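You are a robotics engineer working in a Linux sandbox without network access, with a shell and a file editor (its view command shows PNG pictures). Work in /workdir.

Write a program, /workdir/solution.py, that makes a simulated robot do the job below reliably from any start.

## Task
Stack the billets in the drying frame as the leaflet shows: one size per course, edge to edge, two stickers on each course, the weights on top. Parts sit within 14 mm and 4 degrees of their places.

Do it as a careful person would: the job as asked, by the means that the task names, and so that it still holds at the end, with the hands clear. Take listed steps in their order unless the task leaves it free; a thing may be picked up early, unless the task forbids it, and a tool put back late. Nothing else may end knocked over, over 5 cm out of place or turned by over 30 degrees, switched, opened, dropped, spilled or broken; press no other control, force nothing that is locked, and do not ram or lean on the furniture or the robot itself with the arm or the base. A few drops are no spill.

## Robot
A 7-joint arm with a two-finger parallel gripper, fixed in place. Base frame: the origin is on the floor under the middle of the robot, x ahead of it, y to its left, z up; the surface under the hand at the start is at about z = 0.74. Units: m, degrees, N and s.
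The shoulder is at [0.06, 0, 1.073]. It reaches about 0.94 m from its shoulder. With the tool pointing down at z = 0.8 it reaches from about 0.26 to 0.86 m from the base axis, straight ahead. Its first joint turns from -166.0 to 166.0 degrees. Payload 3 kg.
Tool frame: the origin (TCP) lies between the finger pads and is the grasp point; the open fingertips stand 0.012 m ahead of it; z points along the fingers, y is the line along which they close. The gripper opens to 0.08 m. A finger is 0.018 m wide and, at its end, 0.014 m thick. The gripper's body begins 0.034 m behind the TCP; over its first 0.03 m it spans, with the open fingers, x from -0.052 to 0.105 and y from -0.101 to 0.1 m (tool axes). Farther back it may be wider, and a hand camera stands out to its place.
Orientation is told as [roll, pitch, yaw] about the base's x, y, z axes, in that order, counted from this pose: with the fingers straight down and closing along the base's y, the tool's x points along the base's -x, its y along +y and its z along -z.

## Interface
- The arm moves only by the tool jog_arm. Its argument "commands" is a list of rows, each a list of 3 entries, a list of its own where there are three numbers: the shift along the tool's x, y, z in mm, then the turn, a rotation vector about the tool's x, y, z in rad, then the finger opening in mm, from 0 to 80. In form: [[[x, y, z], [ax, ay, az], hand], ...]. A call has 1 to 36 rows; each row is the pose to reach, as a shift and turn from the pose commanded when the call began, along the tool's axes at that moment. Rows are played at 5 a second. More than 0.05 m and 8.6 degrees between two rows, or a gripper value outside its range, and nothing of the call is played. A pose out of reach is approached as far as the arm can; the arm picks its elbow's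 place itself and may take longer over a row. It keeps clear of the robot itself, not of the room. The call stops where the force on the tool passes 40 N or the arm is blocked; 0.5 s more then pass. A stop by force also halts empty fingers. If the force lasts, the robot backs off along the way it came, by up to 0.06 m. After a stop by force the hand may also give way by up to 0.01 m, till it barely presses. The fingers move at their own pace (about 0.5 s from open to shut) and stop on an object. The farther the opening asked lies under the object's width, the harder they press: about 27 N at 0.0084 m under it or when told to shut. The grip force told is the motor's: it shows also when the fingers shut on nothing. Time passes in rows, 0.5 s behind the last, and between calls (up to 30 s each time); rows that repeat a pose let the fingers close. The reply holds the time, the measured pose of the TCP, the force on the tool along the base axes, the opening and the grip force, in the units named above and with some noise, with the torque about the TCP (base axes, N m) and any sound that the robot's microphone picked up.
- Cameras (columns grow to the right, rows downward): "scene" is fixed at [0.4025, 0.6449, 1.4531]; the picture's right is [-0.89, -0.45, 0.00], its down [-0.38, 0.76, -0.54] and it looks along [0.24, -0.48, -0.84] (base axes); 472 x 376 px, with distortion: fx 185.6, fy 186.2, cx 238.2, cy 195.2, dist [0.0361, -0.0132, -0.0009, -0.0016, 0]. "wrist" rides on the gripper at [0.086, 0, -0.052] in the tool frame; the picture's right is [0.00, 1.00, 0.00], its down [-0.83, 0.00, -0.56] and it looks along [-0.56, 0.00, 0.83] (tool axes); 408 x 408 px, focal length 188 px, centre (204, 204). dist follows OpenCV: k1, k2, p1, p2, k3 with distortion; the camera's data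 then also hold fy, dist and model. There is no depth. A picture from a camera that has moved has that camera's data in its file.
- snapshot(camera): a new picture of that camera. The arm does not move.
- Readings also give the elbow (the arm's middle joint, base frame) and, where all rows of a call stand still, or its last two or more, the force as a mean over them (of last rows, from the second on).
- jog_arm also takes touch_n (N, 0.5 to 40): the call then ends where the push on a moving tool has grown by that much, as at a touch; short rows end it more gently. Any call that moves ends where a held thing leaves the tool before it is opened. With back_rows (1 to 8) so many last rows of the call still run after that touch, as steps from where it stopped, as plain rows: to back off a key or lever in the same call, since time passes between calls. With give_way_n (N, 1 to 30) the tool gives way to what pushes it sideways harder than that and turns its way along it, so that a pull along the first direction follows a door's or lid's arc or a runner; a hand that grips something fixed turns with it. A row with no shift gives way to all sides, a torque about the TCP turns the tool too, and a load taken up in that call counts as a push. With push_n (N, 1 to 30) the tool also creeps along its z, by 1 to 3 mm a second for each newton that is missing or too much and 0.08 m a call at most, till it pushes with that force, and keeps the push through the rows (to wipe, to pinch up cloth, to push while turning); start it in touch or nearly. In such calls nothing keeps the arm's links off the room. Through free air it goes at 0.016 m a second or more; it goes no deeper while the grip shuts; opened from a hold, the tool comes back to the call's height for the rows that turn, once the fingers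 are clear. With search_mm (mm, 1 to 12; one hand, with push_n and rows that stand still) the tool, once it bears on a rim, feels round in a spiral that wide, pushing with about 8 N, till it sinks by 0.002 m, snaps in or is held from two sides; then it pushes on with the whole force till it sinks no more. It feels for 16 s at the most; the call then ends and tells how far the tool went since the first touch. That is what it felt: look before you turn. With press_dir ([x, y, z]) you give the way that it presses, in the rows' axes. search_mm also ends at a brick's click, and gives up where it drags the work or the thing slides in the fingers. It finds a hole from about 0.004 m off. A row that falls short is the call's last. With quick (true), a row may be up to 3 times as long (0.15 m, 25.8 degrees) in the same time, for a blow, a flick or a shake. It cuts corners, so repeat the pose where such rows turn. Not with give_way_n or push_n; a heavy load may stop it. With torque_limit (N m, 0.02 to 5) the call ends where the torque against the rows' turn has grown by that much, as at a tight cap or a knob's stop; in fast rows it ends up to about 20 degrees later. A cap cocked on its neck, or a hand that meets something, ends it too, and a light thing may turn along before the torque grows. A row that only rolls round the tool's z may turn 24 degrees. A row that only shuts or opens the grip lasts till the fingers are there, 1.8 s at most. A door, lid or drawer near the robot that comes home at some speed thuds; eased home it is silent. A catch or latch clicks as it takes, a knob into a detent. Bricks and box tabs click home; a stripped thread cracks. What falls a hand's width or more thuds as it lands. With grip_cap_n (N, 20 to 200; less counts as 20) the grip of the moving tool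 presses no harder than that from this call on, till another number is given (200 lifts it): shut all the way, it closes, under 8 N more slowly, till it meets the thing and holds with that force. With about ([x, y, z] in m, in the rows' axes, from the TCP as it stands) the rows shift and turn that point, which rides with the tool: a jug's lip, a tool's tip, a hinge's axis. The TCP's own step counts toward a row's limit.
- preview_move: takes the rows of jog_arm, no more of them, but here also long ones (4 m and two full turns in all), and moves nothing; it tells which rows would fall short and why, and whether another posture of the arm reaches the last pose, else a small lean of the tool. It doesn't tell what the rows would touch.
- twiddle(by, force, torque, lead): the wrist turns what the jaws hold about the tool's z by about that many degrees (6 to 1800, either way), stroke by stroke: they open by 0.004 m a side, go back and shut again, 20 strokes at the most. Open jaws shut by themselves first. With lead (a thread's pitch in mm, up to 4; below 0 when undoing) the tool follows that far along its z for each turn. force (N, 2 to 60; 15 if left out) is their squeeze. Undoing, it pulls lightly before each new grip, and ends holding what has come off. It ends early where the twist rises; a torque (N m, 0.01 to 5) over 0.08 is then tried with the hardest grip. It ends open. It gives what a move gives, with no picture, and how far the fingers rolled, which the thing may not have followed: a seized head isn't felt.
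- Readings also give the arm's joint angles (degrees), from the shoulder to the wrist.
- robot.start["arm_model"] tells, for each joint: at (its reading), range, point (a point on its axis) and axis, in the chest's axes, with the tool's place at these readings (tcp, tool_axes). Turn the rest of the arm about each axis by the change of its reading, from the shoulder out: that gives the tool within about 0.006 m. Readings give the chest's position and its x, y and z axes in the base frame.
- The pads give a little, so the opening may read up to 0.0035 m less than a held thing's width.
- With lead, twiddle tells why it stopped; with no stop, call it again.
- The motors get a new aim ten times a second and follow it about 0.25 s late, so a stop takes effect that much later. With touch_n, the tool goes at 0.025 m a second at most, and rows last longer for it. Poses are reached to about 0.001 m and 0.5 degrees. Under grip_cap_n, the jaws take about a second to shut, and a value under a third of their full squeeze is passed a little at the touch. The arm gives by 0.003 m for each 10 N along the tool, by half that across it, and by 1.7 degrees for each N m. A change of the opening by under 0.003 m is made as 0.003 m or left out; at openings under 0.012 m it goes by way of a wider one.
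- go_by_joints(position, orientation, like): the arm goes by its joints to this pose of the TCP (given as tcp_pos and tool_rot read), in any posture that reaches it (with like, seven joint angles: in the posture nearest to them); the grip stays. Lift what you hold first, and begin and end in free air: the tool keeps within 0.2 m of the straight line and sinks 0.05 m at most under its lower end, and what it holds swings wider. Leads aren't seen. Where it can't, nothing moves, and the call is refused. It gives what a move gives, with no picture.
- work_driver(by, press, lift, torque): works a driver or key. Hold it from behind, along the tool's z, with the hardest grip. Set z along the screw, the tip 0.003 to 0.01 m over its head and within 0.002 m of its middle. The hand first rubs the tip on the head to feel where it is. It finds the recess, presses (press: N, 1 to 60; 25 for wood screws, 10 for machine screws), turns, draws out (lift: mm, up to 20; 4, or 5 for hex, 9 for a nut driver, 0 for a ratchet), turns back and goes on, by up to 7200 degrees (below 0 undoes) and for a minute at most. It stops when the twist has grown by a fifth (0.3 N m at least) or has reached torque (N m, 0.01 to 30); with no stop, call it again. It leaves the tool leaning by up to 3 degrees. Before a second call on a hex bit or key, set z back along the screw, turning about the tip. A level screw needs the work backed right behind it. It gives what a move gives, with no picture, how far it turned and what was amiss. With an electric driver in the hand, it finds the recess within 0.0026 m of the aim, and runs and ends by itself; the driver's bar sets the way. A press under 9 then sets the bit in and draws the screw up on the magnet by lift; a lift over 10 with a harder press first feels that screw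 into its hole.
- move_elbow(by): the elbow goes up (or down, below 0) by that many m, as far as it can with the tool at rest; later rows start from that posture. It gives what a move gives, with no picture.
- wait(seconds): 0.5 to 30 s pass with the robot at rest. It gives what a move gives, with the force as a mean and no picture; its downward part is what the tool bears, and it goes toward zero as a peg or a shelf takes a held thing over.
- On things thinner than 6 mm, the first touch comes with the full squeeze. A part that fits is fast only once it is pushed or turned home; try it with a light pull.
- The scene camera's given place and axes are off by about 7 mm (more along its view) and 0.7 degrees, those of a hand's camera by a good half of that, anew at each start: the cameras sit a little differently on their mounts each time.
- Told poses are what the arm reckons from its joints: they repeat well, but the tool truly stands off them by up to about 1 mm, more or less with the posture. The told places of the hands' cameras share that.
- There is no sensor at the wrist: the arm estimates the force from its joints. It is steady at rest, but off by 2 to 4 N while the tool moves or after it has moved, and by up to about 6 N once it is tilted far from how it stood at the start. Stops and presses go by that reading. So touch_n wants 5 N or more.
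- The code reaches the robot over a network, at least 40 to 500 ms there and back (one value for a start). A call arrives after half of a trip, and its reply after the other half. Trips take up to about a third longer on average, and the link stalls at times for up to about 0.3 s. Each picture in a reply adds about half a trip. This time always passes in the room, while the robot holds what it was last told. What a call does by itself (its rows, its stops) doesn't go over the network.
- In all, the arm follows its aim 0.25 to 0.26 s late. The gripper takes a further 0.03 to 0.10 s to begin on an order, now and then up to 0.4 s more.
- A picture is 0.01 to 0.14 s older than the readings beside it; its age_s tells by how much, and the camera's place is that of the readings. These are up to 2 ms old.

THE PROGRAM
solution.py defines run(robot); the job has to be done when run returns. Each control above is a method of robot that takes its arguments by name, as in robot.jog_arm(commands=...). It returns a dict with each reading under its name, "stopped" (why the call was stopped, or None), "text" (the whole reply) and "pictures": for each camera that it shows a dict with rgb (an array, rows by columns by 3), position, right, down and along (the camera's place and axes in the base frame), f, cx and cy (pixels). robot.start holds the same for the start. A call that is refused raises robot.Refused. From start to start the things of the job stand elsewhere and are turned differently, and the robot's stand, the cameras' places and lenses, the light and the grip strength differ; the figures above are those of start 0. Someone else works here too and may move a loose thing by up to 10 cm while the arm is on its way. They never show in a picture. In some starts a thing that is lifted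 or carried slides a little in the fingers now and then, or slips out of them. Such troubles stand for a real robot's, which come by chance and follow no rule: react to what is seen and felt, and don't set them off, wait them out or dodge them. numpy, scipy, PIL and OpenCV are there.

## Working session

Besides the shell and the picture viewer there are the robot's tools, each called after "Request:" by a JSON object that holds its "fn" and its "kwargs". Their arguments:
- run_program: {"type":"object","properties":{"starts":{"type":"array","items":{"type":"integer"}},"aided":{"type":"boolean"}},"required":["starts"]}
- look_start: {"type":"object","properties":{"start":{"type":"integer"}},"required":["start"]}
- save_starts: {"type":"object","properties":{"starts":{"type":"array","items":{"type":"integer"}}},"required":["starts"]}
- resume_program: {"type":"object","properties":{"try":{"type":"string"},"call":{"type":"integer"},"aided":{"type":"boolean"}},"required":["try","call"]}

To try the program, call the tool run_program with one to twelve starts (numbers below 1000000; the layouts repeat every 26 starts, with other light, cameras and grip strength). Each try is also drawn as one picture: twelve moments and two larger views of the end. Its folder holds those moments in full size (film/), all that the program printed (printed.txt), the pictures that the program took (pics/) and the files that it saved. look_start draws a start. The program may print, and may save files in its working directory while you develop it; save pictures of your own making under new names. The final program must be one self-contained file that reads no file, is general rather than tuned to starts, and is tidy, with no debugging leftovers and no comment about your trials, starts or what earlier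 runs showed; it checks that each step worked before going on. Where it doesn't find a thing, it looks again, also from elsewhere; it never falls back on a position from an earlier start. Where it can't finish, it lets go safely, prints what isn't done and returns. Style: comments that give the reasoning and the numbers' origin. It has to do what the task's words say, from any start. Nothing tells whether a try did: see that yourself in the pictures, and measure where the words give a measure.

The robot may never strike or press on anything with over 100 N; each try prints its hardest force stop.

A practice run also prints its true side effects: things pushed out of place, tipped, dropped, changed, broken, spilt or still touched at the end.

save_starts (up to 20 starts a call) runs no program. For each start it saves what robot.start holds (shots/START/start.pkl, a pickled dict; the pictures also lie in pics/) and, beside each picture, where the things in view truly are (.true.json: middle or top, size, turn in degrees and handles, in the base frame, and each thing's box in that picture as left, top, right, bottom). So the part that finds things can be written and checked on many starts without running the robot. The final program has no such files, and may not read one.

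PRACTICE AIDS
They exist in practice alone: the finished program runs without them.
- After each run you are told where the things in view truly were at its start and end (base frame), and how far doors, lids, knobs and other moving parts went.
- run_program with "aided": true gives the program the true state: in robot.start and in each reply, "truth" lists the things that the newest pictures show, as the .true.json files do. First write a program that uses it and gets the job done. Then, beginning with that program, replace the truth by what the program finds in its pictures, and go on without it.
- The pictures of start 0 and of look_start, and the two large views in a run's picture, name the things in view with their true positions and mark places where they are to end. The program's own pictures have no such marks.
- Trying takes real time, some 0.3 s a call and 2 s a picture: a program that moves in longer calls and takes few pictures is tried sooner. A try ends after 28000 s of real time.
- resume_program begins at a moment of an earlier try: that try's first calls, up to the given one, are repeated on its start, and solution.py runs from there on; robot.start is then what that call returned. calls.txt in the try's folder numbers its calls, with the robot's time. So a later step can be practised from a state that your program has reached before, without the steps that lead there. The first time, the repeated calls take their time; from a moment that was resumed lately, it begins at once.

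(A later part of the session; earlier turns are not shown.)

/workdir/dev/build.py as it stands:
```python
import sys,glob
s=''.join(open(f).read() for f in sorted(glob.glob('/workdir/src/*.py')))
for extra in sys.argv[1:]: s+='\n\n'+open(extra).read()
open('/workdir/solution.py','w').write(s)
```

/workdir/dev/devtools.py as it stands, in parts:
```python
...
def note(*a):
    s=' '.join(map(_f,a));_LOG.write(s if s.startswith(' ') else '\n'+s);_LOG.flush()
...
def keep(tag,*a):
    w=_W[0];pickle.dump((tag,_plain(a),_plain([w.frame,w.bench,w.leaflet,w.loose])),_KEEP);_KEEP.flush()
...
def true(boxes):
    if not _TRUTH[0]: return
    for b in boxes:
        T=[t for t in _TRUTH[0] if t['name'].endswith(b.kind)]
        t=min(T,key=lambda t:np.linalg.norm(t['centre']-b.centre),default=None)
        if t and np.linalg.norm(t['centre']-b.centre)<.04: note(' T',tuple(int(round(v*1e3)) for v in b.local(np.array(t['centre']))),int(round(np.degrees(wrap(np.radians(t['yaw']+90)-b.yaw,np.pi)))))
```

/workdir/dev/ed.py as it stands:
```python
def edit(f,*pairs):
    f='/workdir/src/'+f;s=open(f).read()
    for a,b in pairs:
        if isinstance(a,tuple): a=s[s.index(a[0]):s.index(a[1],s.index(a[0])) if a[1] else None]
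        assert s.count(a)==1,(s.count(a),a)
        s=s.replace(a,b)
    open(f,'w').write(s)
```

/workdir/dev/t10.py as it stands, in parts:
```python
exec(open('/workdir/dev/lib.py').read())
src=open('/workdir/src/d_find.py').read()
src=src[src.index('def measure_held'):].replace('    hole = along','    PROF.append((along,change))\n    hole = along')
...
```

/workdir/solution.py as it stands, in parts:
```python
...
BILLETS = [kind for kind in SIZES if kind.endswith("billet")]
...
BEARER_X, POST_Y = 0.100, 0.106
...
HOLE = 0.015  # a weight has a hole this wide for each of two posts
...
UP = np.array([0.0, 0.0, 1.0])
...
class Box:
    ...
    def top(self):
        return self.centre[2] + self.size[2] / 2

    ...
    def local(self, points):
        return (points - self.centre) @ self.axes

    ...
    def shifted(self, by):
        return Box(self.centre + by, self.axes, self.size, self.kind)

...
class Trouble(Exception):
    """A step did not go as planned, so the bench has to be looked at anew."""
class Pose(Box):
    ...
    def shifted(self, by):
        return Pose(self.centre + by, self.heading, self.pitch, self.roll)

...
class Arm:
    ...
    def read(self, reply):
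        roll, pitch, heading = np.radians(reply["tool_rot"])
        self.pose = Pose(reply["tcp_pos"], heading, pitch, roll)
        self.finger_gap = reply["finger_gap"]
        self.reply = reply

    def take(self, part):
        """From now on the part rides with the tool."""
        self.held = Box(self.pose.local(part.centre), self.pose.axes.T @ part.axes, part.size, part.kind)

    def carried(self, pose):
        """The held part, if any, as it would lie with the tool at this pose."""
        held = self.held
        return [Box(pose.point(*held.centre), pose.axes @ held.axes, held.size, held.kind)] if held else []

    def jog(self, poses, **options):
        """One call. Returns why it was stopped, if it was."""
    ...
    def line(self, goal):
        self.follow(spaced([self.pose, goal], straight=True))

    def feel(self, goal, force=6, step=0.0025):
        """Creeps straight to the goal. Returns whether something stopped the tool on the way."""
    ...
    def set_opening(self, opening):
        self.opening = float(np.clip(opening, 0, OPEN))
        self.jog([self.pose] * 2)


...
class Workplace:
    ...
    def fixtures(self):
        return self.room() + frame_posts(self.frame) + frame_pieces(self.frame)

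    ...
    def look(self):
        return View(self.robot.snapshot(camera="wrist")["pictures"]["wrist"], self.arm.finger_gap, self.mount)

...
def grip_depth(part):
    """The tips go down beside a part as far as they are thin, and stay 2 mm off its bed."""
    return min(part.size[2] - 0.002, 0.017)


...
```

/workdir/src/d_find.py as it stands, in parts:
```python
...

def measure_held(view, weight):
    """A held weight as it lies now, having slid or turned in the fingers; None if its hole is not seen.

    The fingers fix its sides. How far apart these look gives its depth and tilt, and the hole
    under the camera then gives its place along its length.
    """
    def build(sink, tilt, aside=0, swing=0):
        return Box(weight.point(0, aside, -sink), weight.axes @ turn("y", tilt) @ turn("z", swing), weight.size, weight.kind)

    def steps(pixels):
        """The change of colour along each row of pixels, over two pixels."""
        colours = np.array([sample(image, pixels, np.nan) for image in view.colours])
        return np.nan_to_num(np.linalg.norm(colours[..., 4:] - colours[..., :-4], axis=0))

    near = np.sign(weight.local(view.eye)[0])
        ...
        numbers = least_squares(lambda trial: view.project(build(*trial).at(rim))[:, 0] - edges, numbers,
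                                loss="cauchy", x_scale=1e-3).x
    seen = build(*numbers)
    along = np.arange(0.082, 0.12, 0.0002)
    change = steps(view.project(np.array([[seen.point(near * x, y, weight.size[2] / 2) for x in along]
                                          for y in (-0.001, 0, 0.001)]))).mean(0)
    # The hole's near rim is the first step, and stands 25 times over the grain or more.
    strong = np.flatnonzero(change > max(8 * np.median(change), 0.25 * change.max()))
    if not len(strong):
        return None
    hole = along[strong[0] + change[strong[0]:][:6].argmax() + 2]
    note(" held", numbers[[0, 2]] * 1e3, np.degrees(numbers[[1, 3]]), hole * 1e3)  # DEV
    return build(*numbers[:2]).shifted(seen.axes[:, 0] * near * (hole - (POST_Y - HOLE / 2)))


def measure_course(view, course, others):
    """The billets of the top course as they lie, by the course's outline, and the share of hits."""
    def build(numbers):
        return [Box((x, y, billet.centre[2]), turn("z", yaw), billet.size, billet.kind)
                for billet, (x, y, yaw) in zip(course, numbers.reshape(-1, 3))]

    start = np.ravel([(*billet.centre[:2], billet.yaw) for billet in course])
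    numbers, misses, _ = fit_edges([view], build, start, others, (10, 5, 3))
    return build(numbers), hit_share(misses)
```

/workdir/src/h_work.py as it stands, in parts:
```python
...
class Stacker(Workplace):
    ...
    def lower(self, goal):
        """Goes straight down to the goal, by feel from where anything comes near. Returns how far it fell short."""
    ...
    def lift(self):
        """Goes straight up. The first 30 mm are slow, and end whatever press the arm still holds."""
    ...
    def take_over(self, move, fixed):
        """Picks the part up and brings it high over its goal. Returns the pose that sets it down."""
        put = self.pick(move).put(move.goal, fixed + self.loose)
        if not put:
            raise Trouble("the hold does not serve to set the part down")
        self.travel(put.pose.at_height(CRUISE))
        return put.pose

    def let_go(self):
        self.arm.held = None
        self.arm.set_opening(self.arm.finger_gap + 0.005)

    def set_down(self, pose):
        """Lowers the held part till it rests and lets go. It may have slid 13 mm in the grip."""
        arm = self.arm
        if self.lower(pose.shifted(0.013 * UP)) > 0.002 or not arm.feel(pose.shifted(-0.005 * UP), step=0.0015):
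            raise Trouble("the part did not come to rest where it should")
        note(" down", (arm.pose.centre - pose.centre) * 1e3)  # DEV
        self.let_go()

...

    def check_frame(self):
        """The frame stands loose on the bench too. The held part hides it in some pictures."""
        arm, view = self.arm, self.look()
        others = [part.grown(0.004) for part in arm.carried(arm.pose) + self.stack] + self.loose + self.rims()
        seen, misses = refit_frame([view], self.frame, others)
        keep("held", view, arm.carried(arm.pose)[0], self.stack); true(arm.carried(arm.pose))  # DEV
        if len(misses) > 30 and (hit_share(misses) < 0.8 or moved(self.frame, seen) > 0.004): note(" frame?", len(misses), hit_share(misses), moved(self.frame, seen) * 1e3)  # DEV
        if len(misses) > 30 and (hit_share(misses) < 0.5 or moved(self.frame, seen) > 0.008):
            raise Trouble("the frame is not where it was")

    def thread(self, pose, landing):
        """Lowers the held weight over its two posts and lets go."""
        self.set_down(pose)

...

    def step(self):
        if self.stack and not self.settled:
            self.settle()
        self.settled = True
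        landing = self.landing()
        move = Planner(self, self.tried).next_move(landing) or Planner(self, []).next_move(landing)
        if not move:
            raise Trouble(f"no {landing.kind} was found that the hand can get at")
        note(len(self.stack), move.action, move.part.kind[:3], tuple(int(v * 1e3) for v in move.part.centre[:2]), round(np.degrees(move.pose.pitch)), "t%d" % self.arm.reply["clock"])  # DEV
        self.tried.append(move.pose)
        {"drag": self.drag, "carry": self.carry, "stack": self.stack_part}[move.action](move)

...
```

Request:
{"fn": "run_program", "kwargs": {"starts": [12,3,18], "aided": true}}

```text
start 12: the program ran to its end; ended at 417 s after 173 calls; force stops 0; side effects: ds weight1 is still touched; picture: runs/028_start12/film.png
truly, at the start (base frame, m): drying frame middle [0.398, -0.327, 0.83], turned -34.0 degrees; short square billet middle [0.551, -0.074, 0.755], turned -136.0 degrees; short square billet middle [0.645, 0.049, 0.755], turned -135.0 degrees; short square billet middle [0.181, -0.454, 0.755], turned -138.0 degrees; short square billet middle [0.076, -0.559, 0.755], turned -135.0 degrees; short square billet middle [-0.086, -0.666, 0.755], turned -126.0 degrees; short sticker middle [0.704, -0.192, 0.748], turned -37.0 degrees; short sticker middle [0.309, -0.6, 0.748], turned -44.0 degrees; short narrow billet middle [0.573, -0.003, 0.752], turned -136.0 degrees; short narrow billet middle [0.774, 0.173, 0.752], turned -144.0 degrees; short narrow billet middle [0.213, -0.393, 0.752], turned -137.0 degrees; short narrow billet middle [0.148, -0.755, 0.752], turned 44.0 degrees; short sticker middle [0.732, -0.249, 0.748], turned -48.0 degrees; short sticker middle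 [0.332, -0.653, 0.748], turned -40.0 degrees; short wide billet middle [0.492, -0.145, 0.749], turned -138.0 degrees; short wide billet middle [0.675, 0.111, 0.749], turned -135.0 degrees
truly, at the end (base frame, m): drying frame middle [0.398, -0.327, 0.83], turned -34.0 degrees; short square billet middle [0.551, -0.074, 0.755], turned -136.0 degrees; short square billet middle [0.645, 0.049, 0.755], turned -135.0 degrees; short square billet middle [0.181, -0.454, 0.755], turned -138.0 degrees; short square billet middle [0.076, -0.559, 0.755], turned -135.0 degrees; short square billet middle [-0.086, -0.666, 0.755], turned -126.0 degrees; short sticker middle [0.704, -0.192, 0.748], turned -37.0 degrees; short sticker middle [0.309, -0.6, 0.748], turned -44.0 degrees; short narrow billet middle [0.573, -0.003, 0.752], turned -136.0 degrees; short narrow billet middle [0.774, 0.173, 0.752], turned -144.0 degrees; short narrow billet middle [0.213, -0.393, 0.752], turned -137.0 degrees; short narrow billet middle [0.148, -0.755, 0.752], turned 44.0 degrees; short sticker middle [0.732, -0.249, 0.748], turned -48.0 degrees; short sticker middle [0.332, -0.653, 0.748], turned -40.0 degrees; short wide billet middle [0.492, -0.145, 0.749], turned -138.0 degrees; short wide billet middle [0.675, 0.111, 0.749], turned -135.0 degrees

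start 3: the program crashed; ended at 288 s after 133 calls; force stops 1, the hardest at 40 N; side effects: none; picture: runs/028_start3/film.png
truly, at the start (base frame, m): drying frame middle [0.479, 0.009, 0.83], turned 175.0 degrees; short square billet middle [0.4, 0.288, 0.755], turned -88.0 degrees; short square billet middle [0.427, 0.436, 0.755], turned -91.0 degrees; short square billet middle [0.46, -0.238, 0.755], turned -96.0 degrees; short square billet middle [0.424, -0.401, 0.755], turned -87.0 degrees; short square billet middle [0.452, -0.573, 0.755], turned 99.0 degrees; short sticker middle [0.632, 0.315, 0.748], turned -6.0 degrees; short sticker middle [0.64, -0.259, 0.748], turned 3.0 degrees; short narrow billet middle [0.414, 0.362, 0.752], turned -87.0 degrees; short narrow billet middle [0.461, 0.612, 0.752], turned 79.0 degrees; short narrow billet middle [0.443, -0.162, 0.752], turned -92.0 degrees; short narrow billet middle [0.447, -0.477, 0.752], turned -85.0 degrees; short sticker middle [0.688, 0.331, 0.748], turned -1.0 degrees; short sticker middle [0.84, -0.306, 0.748], turned -93.0 degrees; short wide billet middle [0.431, 0.191, 0.749], turned -95.0 degrees; short wide billet middle [0.44, 0.513, 0.749], turned -90.0 degrees
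truly, at the end (base frame, m): drying frame middle [0.475, 0.007, 0.83], turned 174.0 degrees; short square billet middle [0.4, 0.288, 0.755], turned -88.0 degrees; short square billet middle [0.427, 0.436, 0.755], turned -91.0 degrees; short square billet middle [0.46, -0.238, 0.755], turned -96.0 degrees; short square billet middle [0.424, -0.401, 0.755], turned -87.0 degrees; short square billet middle [0.452, -0.573, 0.755], turned 99.0 degrees; short sticker middle [0.632, 0.315, 0.748], turned -6.0 degrees; short sticker middle [0.64, -0.259, 0.748], turned 3.0 degrees; short narrow billet middle [0.414, 0.362, 0.752], turned -87.0 degrees; short narrow billet middle [0.461, 0.612, 0.752], turned 79.0 degrees; short narrow billet middle [0.443, -0.162, 0.752], turned -92.0 degrees; short narrow billet middle [0.447, -0.477, 0.752], turned -85.0 degrees; short sticker middle [0.688, 0.331, 0.748], turned -1.0 degrees; short sticker middle [0.84, -0.306, 0.748], turned -93.0 degrees; short wide billet middle [0.431, 0.191, 0.749], turned -95.0 degrees; short wide billet middle [0.44, 0.513, 0.749], turned -90.0 degrees
Traceback (most recent call last):
  File "solution.py", line 1649, in run
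    {"drag": w.drag, "carry": w.carry, "stack": w.stack_part}[m.action](m)
    ~~~~~~~~~~~~~~~~~~~~~~~~~~~~~~~~~~~~~~~~~~~~~~~~~~~~~~~~~~~~~~~~~~~^^^
  File "solution.py", line 1516, in stack_part
    self.thread(pose, landing)
    ~~~~~~~~~~~^^^^^^^^^^^^^^^
  File "solution.py", line 1642, in thread
    arm.jog([arm.pose.at_height(z) for z in np.linspace(arm.pose.centre[2],hover.centre[2],8)[1:]])
    ~~~~~~~^^^^^^^^^^^^^^^^^^^^^^^^^^^^^^^^^^^^^^^^^^^^^^^^^^^^^^^^^^^^^^^^^^^^^^^^^^^^^^^^^^^^^^^^
  File "solution.py", line 788, in jog
    raise Trouble("the part slipped out of the fingers")
<run_path>.Trouble: the part slipped out of the fingers

start 18: the program ran to its end; ended at 370 s after 161 calls; force stops 0; side effects: ds weight2 is still touched; picture: runs/028_start18/film.png
truly, at the start (base frame, m): drying frame middle [0.389, -0.211, 0.83], turned -43.0 degrees; short square billet middle [0.556, -0.014, 0.755], turned -140.0 degrees; short square billet middle [0.677, 0.076, 0.755], turned -136.0 degrees; short square billet middle [0.221, -0.425, 0.755], turned -135.0 degrees; short square billet middle [0.091, -0.541, 0.755], turned -129.0 degrees; short square billet middle [-0.04, -0.683, 0.755], turned -142.0 degrees; short sticker middle [0.74, -0.151, 0.748], turned -54.0 degrees; short sticker middle [0.306, -0.604, 0.748], turned 128.0 degrees; short narrow billet middle [0.617, 0.036, 0.752], turned -135.0 degrees; short narrow billet middle [0.854, 0.138, 0.752], turned -145.0 degrees; short narrow billet middle [0.254, -0.337, 0.752], turned -125.0 degrees; short narrow billet middle [0.03, -0.615, 0.752], turned 49.0 degrees; short sticker middle [0.771, -0.202, 0.748], turned -46.0 degrees; short sticker middle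 [0.275, -0.713, 0.748], turned -46.0 degrees; short wide billet middle [0.516, -0.097, 0.749], turned -134.0 degrees; short wide billet middle [0.728, 0.126, 0.749], turned -135.0 degrees
truly, at the end (base frame, m): drying frame middle [0.389, -0.211, 0.83], turned -43.0 degrees; short square billet middle [0.556, -0.014, 0.755], turned -140.0 degrees; short square billet middle [0.677, 0.076, 0.755], turned -136.0 degrees; short square billet middle [0.221, -0.425, 0.755], turned -135.0 degrees; short square billet middle [0.091, -0.541, 0.755], turned -129.0 degrees; short square billet middle [-0.04, -0.683, 0.755], turned -142.0 degrees; short sticker middle [0.74, -0.151, 0.748], turned -54.0 degrees; short sticker middle [0.306, -0.604, 0.748], turned 128.0 degrees; short narrow billet middle [0.617, 0.036, 0.752], turned -135.0 degrees; short narrow billet middle [0.854, 0.138, 0.752], turned -145.0 degrees; short narrow billet middle [0.254, -0.337, 0.752], turned -125.0 degrees; short narrow billet middle [0.03, -0.615, 0.752], turned 49.0 degrees; short sticker middle [0.771, -0.202, 0.748], turned -46.0 degrees; short sticker middle [0.275, -0.713, 0.748], turned -46.0 degrees; short wide billet middle [0.516, -0.097, 0.749], turned -134.0 degrees; short wide billet middle [0.728, 0.126, 0.749], turned -135.0 degrees
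```

```bash
cd /workdir && for s in 12 3 18; do echo == $s; cut -c1-330 runs/028_start$s/log.txt | sed 's/stopped in row [0-9]*: //; s/the push on the tool has grown.*by/touch/' ; echo; done
```

```text
== 12
 frame 0.91
survey {} ()
drag see (-0.28 0.01) -0.09 1.0 see (0.23 -0.14) 0.05 1.0 top (0.24 -0.17 0.51) dragged (2.7 -2.4 -0.20) (-0.10 -3.3 16.7) None
stack see (-3.2 1.7) 0.10 0.95 see (-0.57 0.40) 0.19 1.0 grip 24.9 27.9 held (1.1 0.39) (-0.14 -0.23) 98.6 w (-0.55 -0.06 38.7)
A (0 0) at (0.22 0.09 -1.0) F (-2.2 -1.4 -5.3) yaw 0.06 t5 None
B (0 0) at (-1.1 0.27 -0.33) F (-0.22 -0.39 -5.6) yaw -0.64 t6 None
C (0 0) at (-0.24 -0.83 -0.63) F (-0.88 -0.48 -4.8) yaw 0.06 t5 None held (0.83 -0.13) (0.15 -0.37) 98.6 w (-0.91 -0.86 39.5)
A (2.5 0) at (2.1 0.30 30.2) F (-2.0 -0.99 -5.0) yaw -0.44 t2 the force on the tool changed by
B (2.5 0) at (1.6 0.05 29.3) F (-1.7 -1.8 -3.6) yaw -0.34 t3 the force on the tool changed b  stop 28.9  ()
C (2.5 0) at (0.42 -0.02 -50.6) F (0.77 -1.7 -3.2) yaw 0.56 t11 None held (1.1 0.32) (1.6 -0.37) 98.4 w (-0.85 0.25 38.0)
A (-2.5 0) at (-1.5 0.62 0.37) F (2.5 -3.5 -4.8) yaw -0.24 t5 None
B (-2.5 0) at (-1.6 0.20 0.57) F (2.7 -1.3 -6.3) yaw 0.66 t6 None  stop 28.9  ()
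C (-2.5 0) at (-1.4 -0.32 -50.4) F (3.8 -0.07 -3.9) yaw -0.14 t15 None held (0.61 0.35) (2.2 -0.28) 98.4 w (-2.7 -1.4 37.9)
A (0 2.5) at (-0.43 0.86 0.67) F (0.12 -5.1 -3.1) yaw -0.04 t5 None
B (0 2.5) at (-0.25 2.6 29.5) F (-0.75 -0.15 -3.8) yaw 0.26 t3 the force on the tool changed b  stop 13.3  ()
C (0 2.5) at (-0.10 1.1 -65.7) F (-1.6 -3.7 -4.1) yaw -0.04 t17 None held (0.87 0.52) (2.4 -0.38) 98.8 w (-0.67 2.7 38.6)
A (0 -2.5) at (0.08 -2.2 29.3) F (-0.42 2.4 -4.6) yaw -0.64 t2 the force on the tool changed by
B (0 -2.5) at (0.65 -1.4 28.4) F (-0.54 1.3 -7.0) yaw 0.16 t3 the force on the tool changed b  stop 28.2  ()
C (0 -2.5) at (-0.84 0.57 -51.9) F (-0.38 -0.86 -6.9) yaw -0.64 t11 None held (1.6 0.09) (-0.32 -0.16) 98.8 w (-0.66 0.45 38.0)
A (4.5 0) at (4.4 -0.34 30.8) F (-1.0 -1.7 -3.9) yaw 0.26 t2 the force on the tool changed by
B (4.5 0) at (4.4 -0.56 31.0) F (0.31 -0.27 -4.6) yaw -0.44 t3 the force on the tool changed b  stop 30.9  ()
C (4.5 0) at (-1.5 0.34 -49.8) F (-1.3 1.3 -4.9) yaw 0.06 t15 None held (0.78 0.33) (-3.7 -0.19) 98.6 w (-1.4 0.04 38.4)
A (-4.5 0) at (-2.4 -0.14 29.7) F (3.6 -0.90 -3.9) yaw 0.16 t2 the force on the tool changed by
B (-4.5 0) at (-5.2 0.25 31.3) F (0.55 -1.7 -4.7) yaw 0.16 t2 the force on the tool changed by  stop 31.1  ()
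C (-4.5 0) at (-0.97 -0.12 -48.7) F (0.79 -1.5 -5.6) yaw 0.26 t12 None held (2.2 0.29) (-0.56 -0.19) 98.4 w (-1.4 -0.38 37.0)
A (0 4.5) at (-0.22 5.0 30.8) F (-0.96 -0.54 -4.4) yaw -0.24 t2 the force on the tool changed by
B (0 4.5) at (-0.39 4.9 31.0) F (-0.59 -1.6 -5.4) yaw -0.04 t2 the force on the tool changed by  stop 31.2  ()
C (0 4.5) at (-1.0 0.68 -48.8) F (0.34 -0.50 -5.4) yaw -0.04 t12 None held (1.4 0.31) (0.02 -0.28) 98.8 w (-0.28 0.69 38.1)
A (0 -4.5) at (-0.37 -4.2 31.1) F (-2.0 -0.63 -5.4) yaw -0.04 t2 the force on the tool changed by
B (0 -4.5) at (0.02 -4.0 31.0) F (0.19 -1.7 -2.6) yaw -0.24 t3 the force on the tool changed b  stop 31.2  ()
C (0 -4.5) at (-0.77 -0.23 -49.1) F (-0.40 -1.7 -6.8) yaw -0.04 t13 None held (1.4 0.50) (-0.24 -0.25) 98.6 w (-1.1 -0.46 38.2)

== 3
 frame 0.92
survey {} ()
drag see (0.46 -1.2) 0.22 1.0 see (0.78 0.95) -0.26 0.96 top (0.66 0.43 -0.10) dragged (5.3 1.9 0.10) (3.8 2.8 19.0) None
stack see (-4.0 2.2) 0.37 1.0 see (1.1 -0.14) -0.38 0.75 grip 24.8 44.1 held (1.7 -1.3) (-0.74 -0.10) 100.2 w (-1.8 -0.46 38.9)
A (0 0) at (0.39 0.53 0.27) F (-1.1 -0.39 -5.9) yaw -0.19 t5 None
B (0 0) at (-0.09 0.19 -0.93) F (0.88 -0.93 -6.0) yaw 0.11 t6 None
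C (0 0) at (0.11 0.30 -0.23) F (1.1 -0.31 -5.6) yaw 0.21 t5 None held (2.1 -1.4) (-0.28 -0.24) 100.2 w (-1.8 0.32 39.0)
A (2.5 0) at (2.0 -0.55 27.6) F (-1.5 0.28 -3.6) yaw -0.09 t2 the force on the tool changed b
B (2.5 0) at (1.8 0.64 27.1) F (-2.1 -0.17 -4.2) yaw 0.61 t3 the force on the tool changed b  stop 26.4  ()
C (2.5 0) at (1.6 -0.38 -52.9) F (-5.3 -0.33 -4.0) yaw -0.09 t15 None held (2.3 -1.4) (-0.66 -0.35) 100.8 w (0.26 -1.2 38.4)
A (-2.5 0) at (-2.6 0.19 29.9) F (0.15 -1.9 -5.6) yaw 0.21 t2 the force on the tool changed by
B (-2.5 0) at (-2.6 -0.72 29.9) F (-0.60 -1.3 -3.5) yaw 0.91 t3 the force on the tool changed b  stop 30.0  ()
C (-2.5 0) at (-0.09 0.29 -37.9) F (4.8 -0.72 -3.5) yaw -0.19 t15 None held (2.7 -1.4) (0.10 -0.17) 100.4 w (-4.6 -0.05 36.1)
A (0 2.5) at (0.53 1.2 -0.43) F (-2.4 -5.0 -4.4) yaw -0.09 t5 None
B (0 2.5) at (1.1 0.28 0.47) F (-0.87 3.3 -7.4) yaw 0.91 t6 None  stop 25.9  ()
C (0 2.5) at (0.12 1.4 -47.7) F (0.89 -7.3 -3.2) yaw 0.01 t15 None held (2.7 -1.8) (-2.6 -0.39) 100.0 w (-1.6 3.4 37.2)
A (0 -2.5) at (-0.13 -3.0 30.2) F (0.51 -0.16 -5.1) yaw 0.11 t2 the force on the tool changed by
B (0 -2.5) at (2.2 -2.9 17.2) F (-0.23 -0.92 0.00) yaw 2.8 t4 the force on the tool changed b  stop 24.5  ()
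C (0 -2.5) at (-2.6 -3.8 21.1) F (-2.4 0.11 -6.5) yaw 0.11 t7 it sank and bears again, or is h

== 18
 frame 0.94
survey {} ()
stack see (0.79 -0.62) 0.15 1.0 see (-0.28 -0.34) -0.16 1.0 grip 24.8 31.0 held (2.6 -0.27) (-0.12 -0.02) 100.6 w (-3.1 0.16 36.6)
A (0 0) at (-0.15 -0.25 -0.23) F (0.75 1.1 -5.6) yaw 0.02 t5 None
B (0 0) at (-0.15 -0.25 0.07) F (-0.07 1.7 -6.7) yaw 1.1 t6 None
C (0 0) at (-0.28 0.04 -0.13) F (0.53 0.76 -7.1) yaw -0.48 t5 None held (1.7 -0.20) (0.64 -0.13) 100.6 w (-2.5 0.32 38.3)
A (2.5 0) at (2.1 0.02 27.9) F (-2.2 2.3 -4.1) yaw -0.08 t2 the force on the tool changed by
B (2.5 0) at (0.22 0.09 0.67) F (1.8 2.6 -7.5) yaw 0.52 t6 None  stop 21.2  ()
C (2.5 0) at (1.5 -0.52 -58.2) F (-3.2 1.4 -6.1) yaw 0.02 t16 None held (2.7 -0.10) (0.59 -0.10) 100.2 w (-0.62 -0.04 37.3)
A (-2.5 0) at (-0.35 -0.03 11.2) F (6.0 1.6 -8.1) yaw 0.22 t4 the force on the tool changed b
B (-2.5 0) at (-2.8 0.57 30.5) F (0.42 1.8 -7.6) yaw 0.02 t3 the force on the tool changed b  stop 28.4  ()
C (-2.5 0) at (0.91 -0.22 -51.6) F (-1.0 1.5 -8.4) yaw 0.12 t11 None held (2.4 0.14) (0.20 -0.05) 100.6 w (-2.4 0.95 37.7)
A (0 2.5) at (0.25 0.94 0.97) F (0.83 -2.4 -6.3) yaw 0.02 t5 None
B (0 2.5) at (-0.06 2.0 28.8) F (2.0 1.1 -8.8) yaw -0.48 t3 the force on the tool changed b  stop 29.2  ()
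C (0 2.5) at (1.3 0.54 6.1) F (1.7 0.92 -8.0) yaw 0.42 t7 it sank and bears again, or is h held (2.7 -0.44) (-2.7 -0.10) 115.4 w (-16.7 0.26 38.6)
A (0 -2.5) at (0.10 -1.1 11.8) F (-0.26 5.9 -9.4) yaw -0.08 t4 the force on the tool changed b
B (0 -2.5) at (-0.51 -2.1 29.1) F (2.3 2.5 -9.0) yaw -0.48 t3 the force on the tool changed b  stop 25.9  ()
C (0 -2.5) at (0.31 -1.0 -45.5) F (0.06 5.1 -6.5) yaw 0.12 t15 None held (2.9 -0.17) (2.9 0.04) 100.8 w (-2.4 -2.0 35.9)
A (4.5 0) at (4.3 0.43 30.9) F (-0.41 2.2 -6.4) yaw 0.32 t2 the force on the tool changed by
B (4.5 0) at (4.5 -0.15 30.9) F (-0.82 0.74 -9.0) yaw -0.08 t2 the force on the tool changed by  stop 30.8  ()
C (4.5 0) at (1.2 -0.23 -49.1) F (-0.46 0.80 -8.9) yaw 0.42 t12 None held (2.2 -0.31) (1.0 0.03) 101.2 w (-1.9 0.02 37.6)
A (-4.5 0) at (-4.7 0.22 30.7) F (1.2 3.6 -7.4) yaw 0.42 t2 the force on the tool changed by
B (-4.5 0) at (-4.2 0.48 30.9) F (0.46 2.6 -7.1) yaw 0.12 t2 the force on the tool changed by  stop 31.0  ()
C (-4.5 0) at (0.31 0.58 -49.0) F (0.40 1.0 -6.8) yaw -0.08 t14 None held (3.4 -0.17) (0.10 0.08) 100.6 w (-1.9 -0.19 36.5)
A (0 4.5) at (-0.51 5.0 30.7) F (-1.7 2.6 -6.7) yaw -0.08 t2 the force on the tool changed by
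B (0 4.5) at (0.04 4.4 30.8) F (1.2 2.2 -8.0) yaw -0.18 t2 the force on the tool changed by  stop 30.9  ()
C (0 4.5) at (0.15 0.17 -49.0) F (-0.64 -0.19 -9.0) yaw -0.48 t13 None held (3.1 -0.42) (0.42 0.08) 100.4 w (-2.1 -0.41 36.2)
A (0 -4.5) at (0.11 -4.4 30.9) F (-0.42 0.02 -4.0) yaw 0.32 t2 the force on the tool changed by
B (0 -4.5) at (0.12 -4.1 31.1) F (0.31 2.5 -8.3) yaw -0.18 t3 the force on the tool changed b  stop 31.0  ()
C (0 -4.5) at (0.69 -0.42 -48.8) F (-0.16 1.4 -7.8) yaw 0.32 t12 None held (2.5 -0.21) (-0.55 -0.15) 100.8 w (-2.9 0.21 37.0)
```

```bash
cd /workdir && cat > /tmp/e3.py <<'EOF'
exec(open('/workdir/dev/ed.py').read())
edit('d_find.py',
(('def measure_held(view, weight):','    def build(sink'),'''def measure_held(view, weight):
    """How far a held weight has tilted in the fingers, and how far it lies off along its length.

    The fingers fix its sides. How far apart these look gives its depth and tilt, and the hole
    under the camera then gives its place along its length, to 3 mm.
    """
'''),
('def build(sink, tilt, aside=0, swing=0):','def build(sink, tilt, aside, swing):'),
(('    if not len(strong):','def measure_course'),'''    hole = along[strong[0] + change[strong[0]:][:6].argmax() + 2] if len(strong) else np.inf
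    note(" held", numbers[[0, 2]] * 1e3, np.degrees(numbers[[1, 3]]), hole * 1e3)  # DEV
    return abs(numbers[1]), abs(hole - (POST_Y - HOLE / 2))


'''))
edit('h_work.py',
('''    def check_frame(self):
        """The frame stands loose on the bench too. The held part hides it in some pictures."""
        arm, view = self.arm, self.look()
''','''    def check_frame(self, view):
        """The frame stands loose on the bench too. The held part hides it in some pictures."""
        arm = self.arm
'''),
(('    def thread(self, pose, landing):','    def step(self):'),'''    def thread(self, pose, weight):
        """Lowers the held weight over its two posts, 30 mm deep with 1.5 mm of play, and lets go."""
        arm = self.arm
        arm.line(pose.shifted(0.045 * UP))
        arm.feel(pose.shifted(-0.005 * UP), force=9, step=0.002)
        for _ in range(2):
            note(" thread", (arm.pose.centre - pose.centre) @ weight.axes * 1e3)  # DEV
            if arm.pose.centre[2] > pose.centre[2] + 0.004:
                arm.jog([arm.pose] * 3, push_n=11, search_mm=6, press_dir=(-UP @ arm.pose.axes).tolist())
        short = arm.pose.centre[2] - pose.centre[2]
        if short > 0.024:
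            raise Trouble("the weight's holes did not find the posts")
        self.let_go()
        if short > 0.004:
            # It hung lower in the grip, or stuck and has slid home now. Shut tips feel for its top.
            self.lift()
            arm.set_opening(0)
            high = self.lower(pose.shifted((grip_depth(weight) + 0.002) * UP))
            note(" high", short * 1e3, high * 1e3)  # DEV
            if high > 0.003:
                self.lift()
                arm.set_opening(weight.size[1] + 0.016)
                self.lower(pose.shifted(high * UP))
                arm.set_opening(0)
                arm.take(weight.shifted(high * UP))
                raise Trouble("the weight did not slide down the posts")

    def stack_part(self, move):
        arm, landing = self.arm, move.goal
        pose = self.take_over(move, self.fixtures())
        view = self.look()
        self.check_frame(view)
        if landing.kind in BILLETS:
            # Past the post tops it keeps 8 mm farther from them than where it lands.
            inward = -0.008 * np.sign(self.frame.local(landing.centre)[1]) * self.frame.axes[:, 1]
            if self.lower(pose.shifted(inward + 0.028 * UP)):
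                raise Trouble("the billet met something over the stack")
        if landing.kind == "weight":
            # Tilted, it would jam on one post; and the search for the posts reaches some 6 mm.
            tilt, off = measure_held(view, *arm.carried(arm.pose))
            if tilt > np.radians(3) or off > 0.008:
                raise Trouble("the weight sits badly in the fingers")
            self.thread(pose, landing)
        else:
            self.set_down(pose)
        self.stack.append(landing)
        self.settled = False
        self.lift()
        if landing.kind not in BILLETS: keep("placed", self.look(), landing, self.stack); true([landing])  # DEV

'''))
EOF
python /tmp/e3.py && python dev/build.py dev/devtools.py && python -m pyflakes solution.py 2>&1 | head
```

```text
python3.13: No module named pyflakes
```

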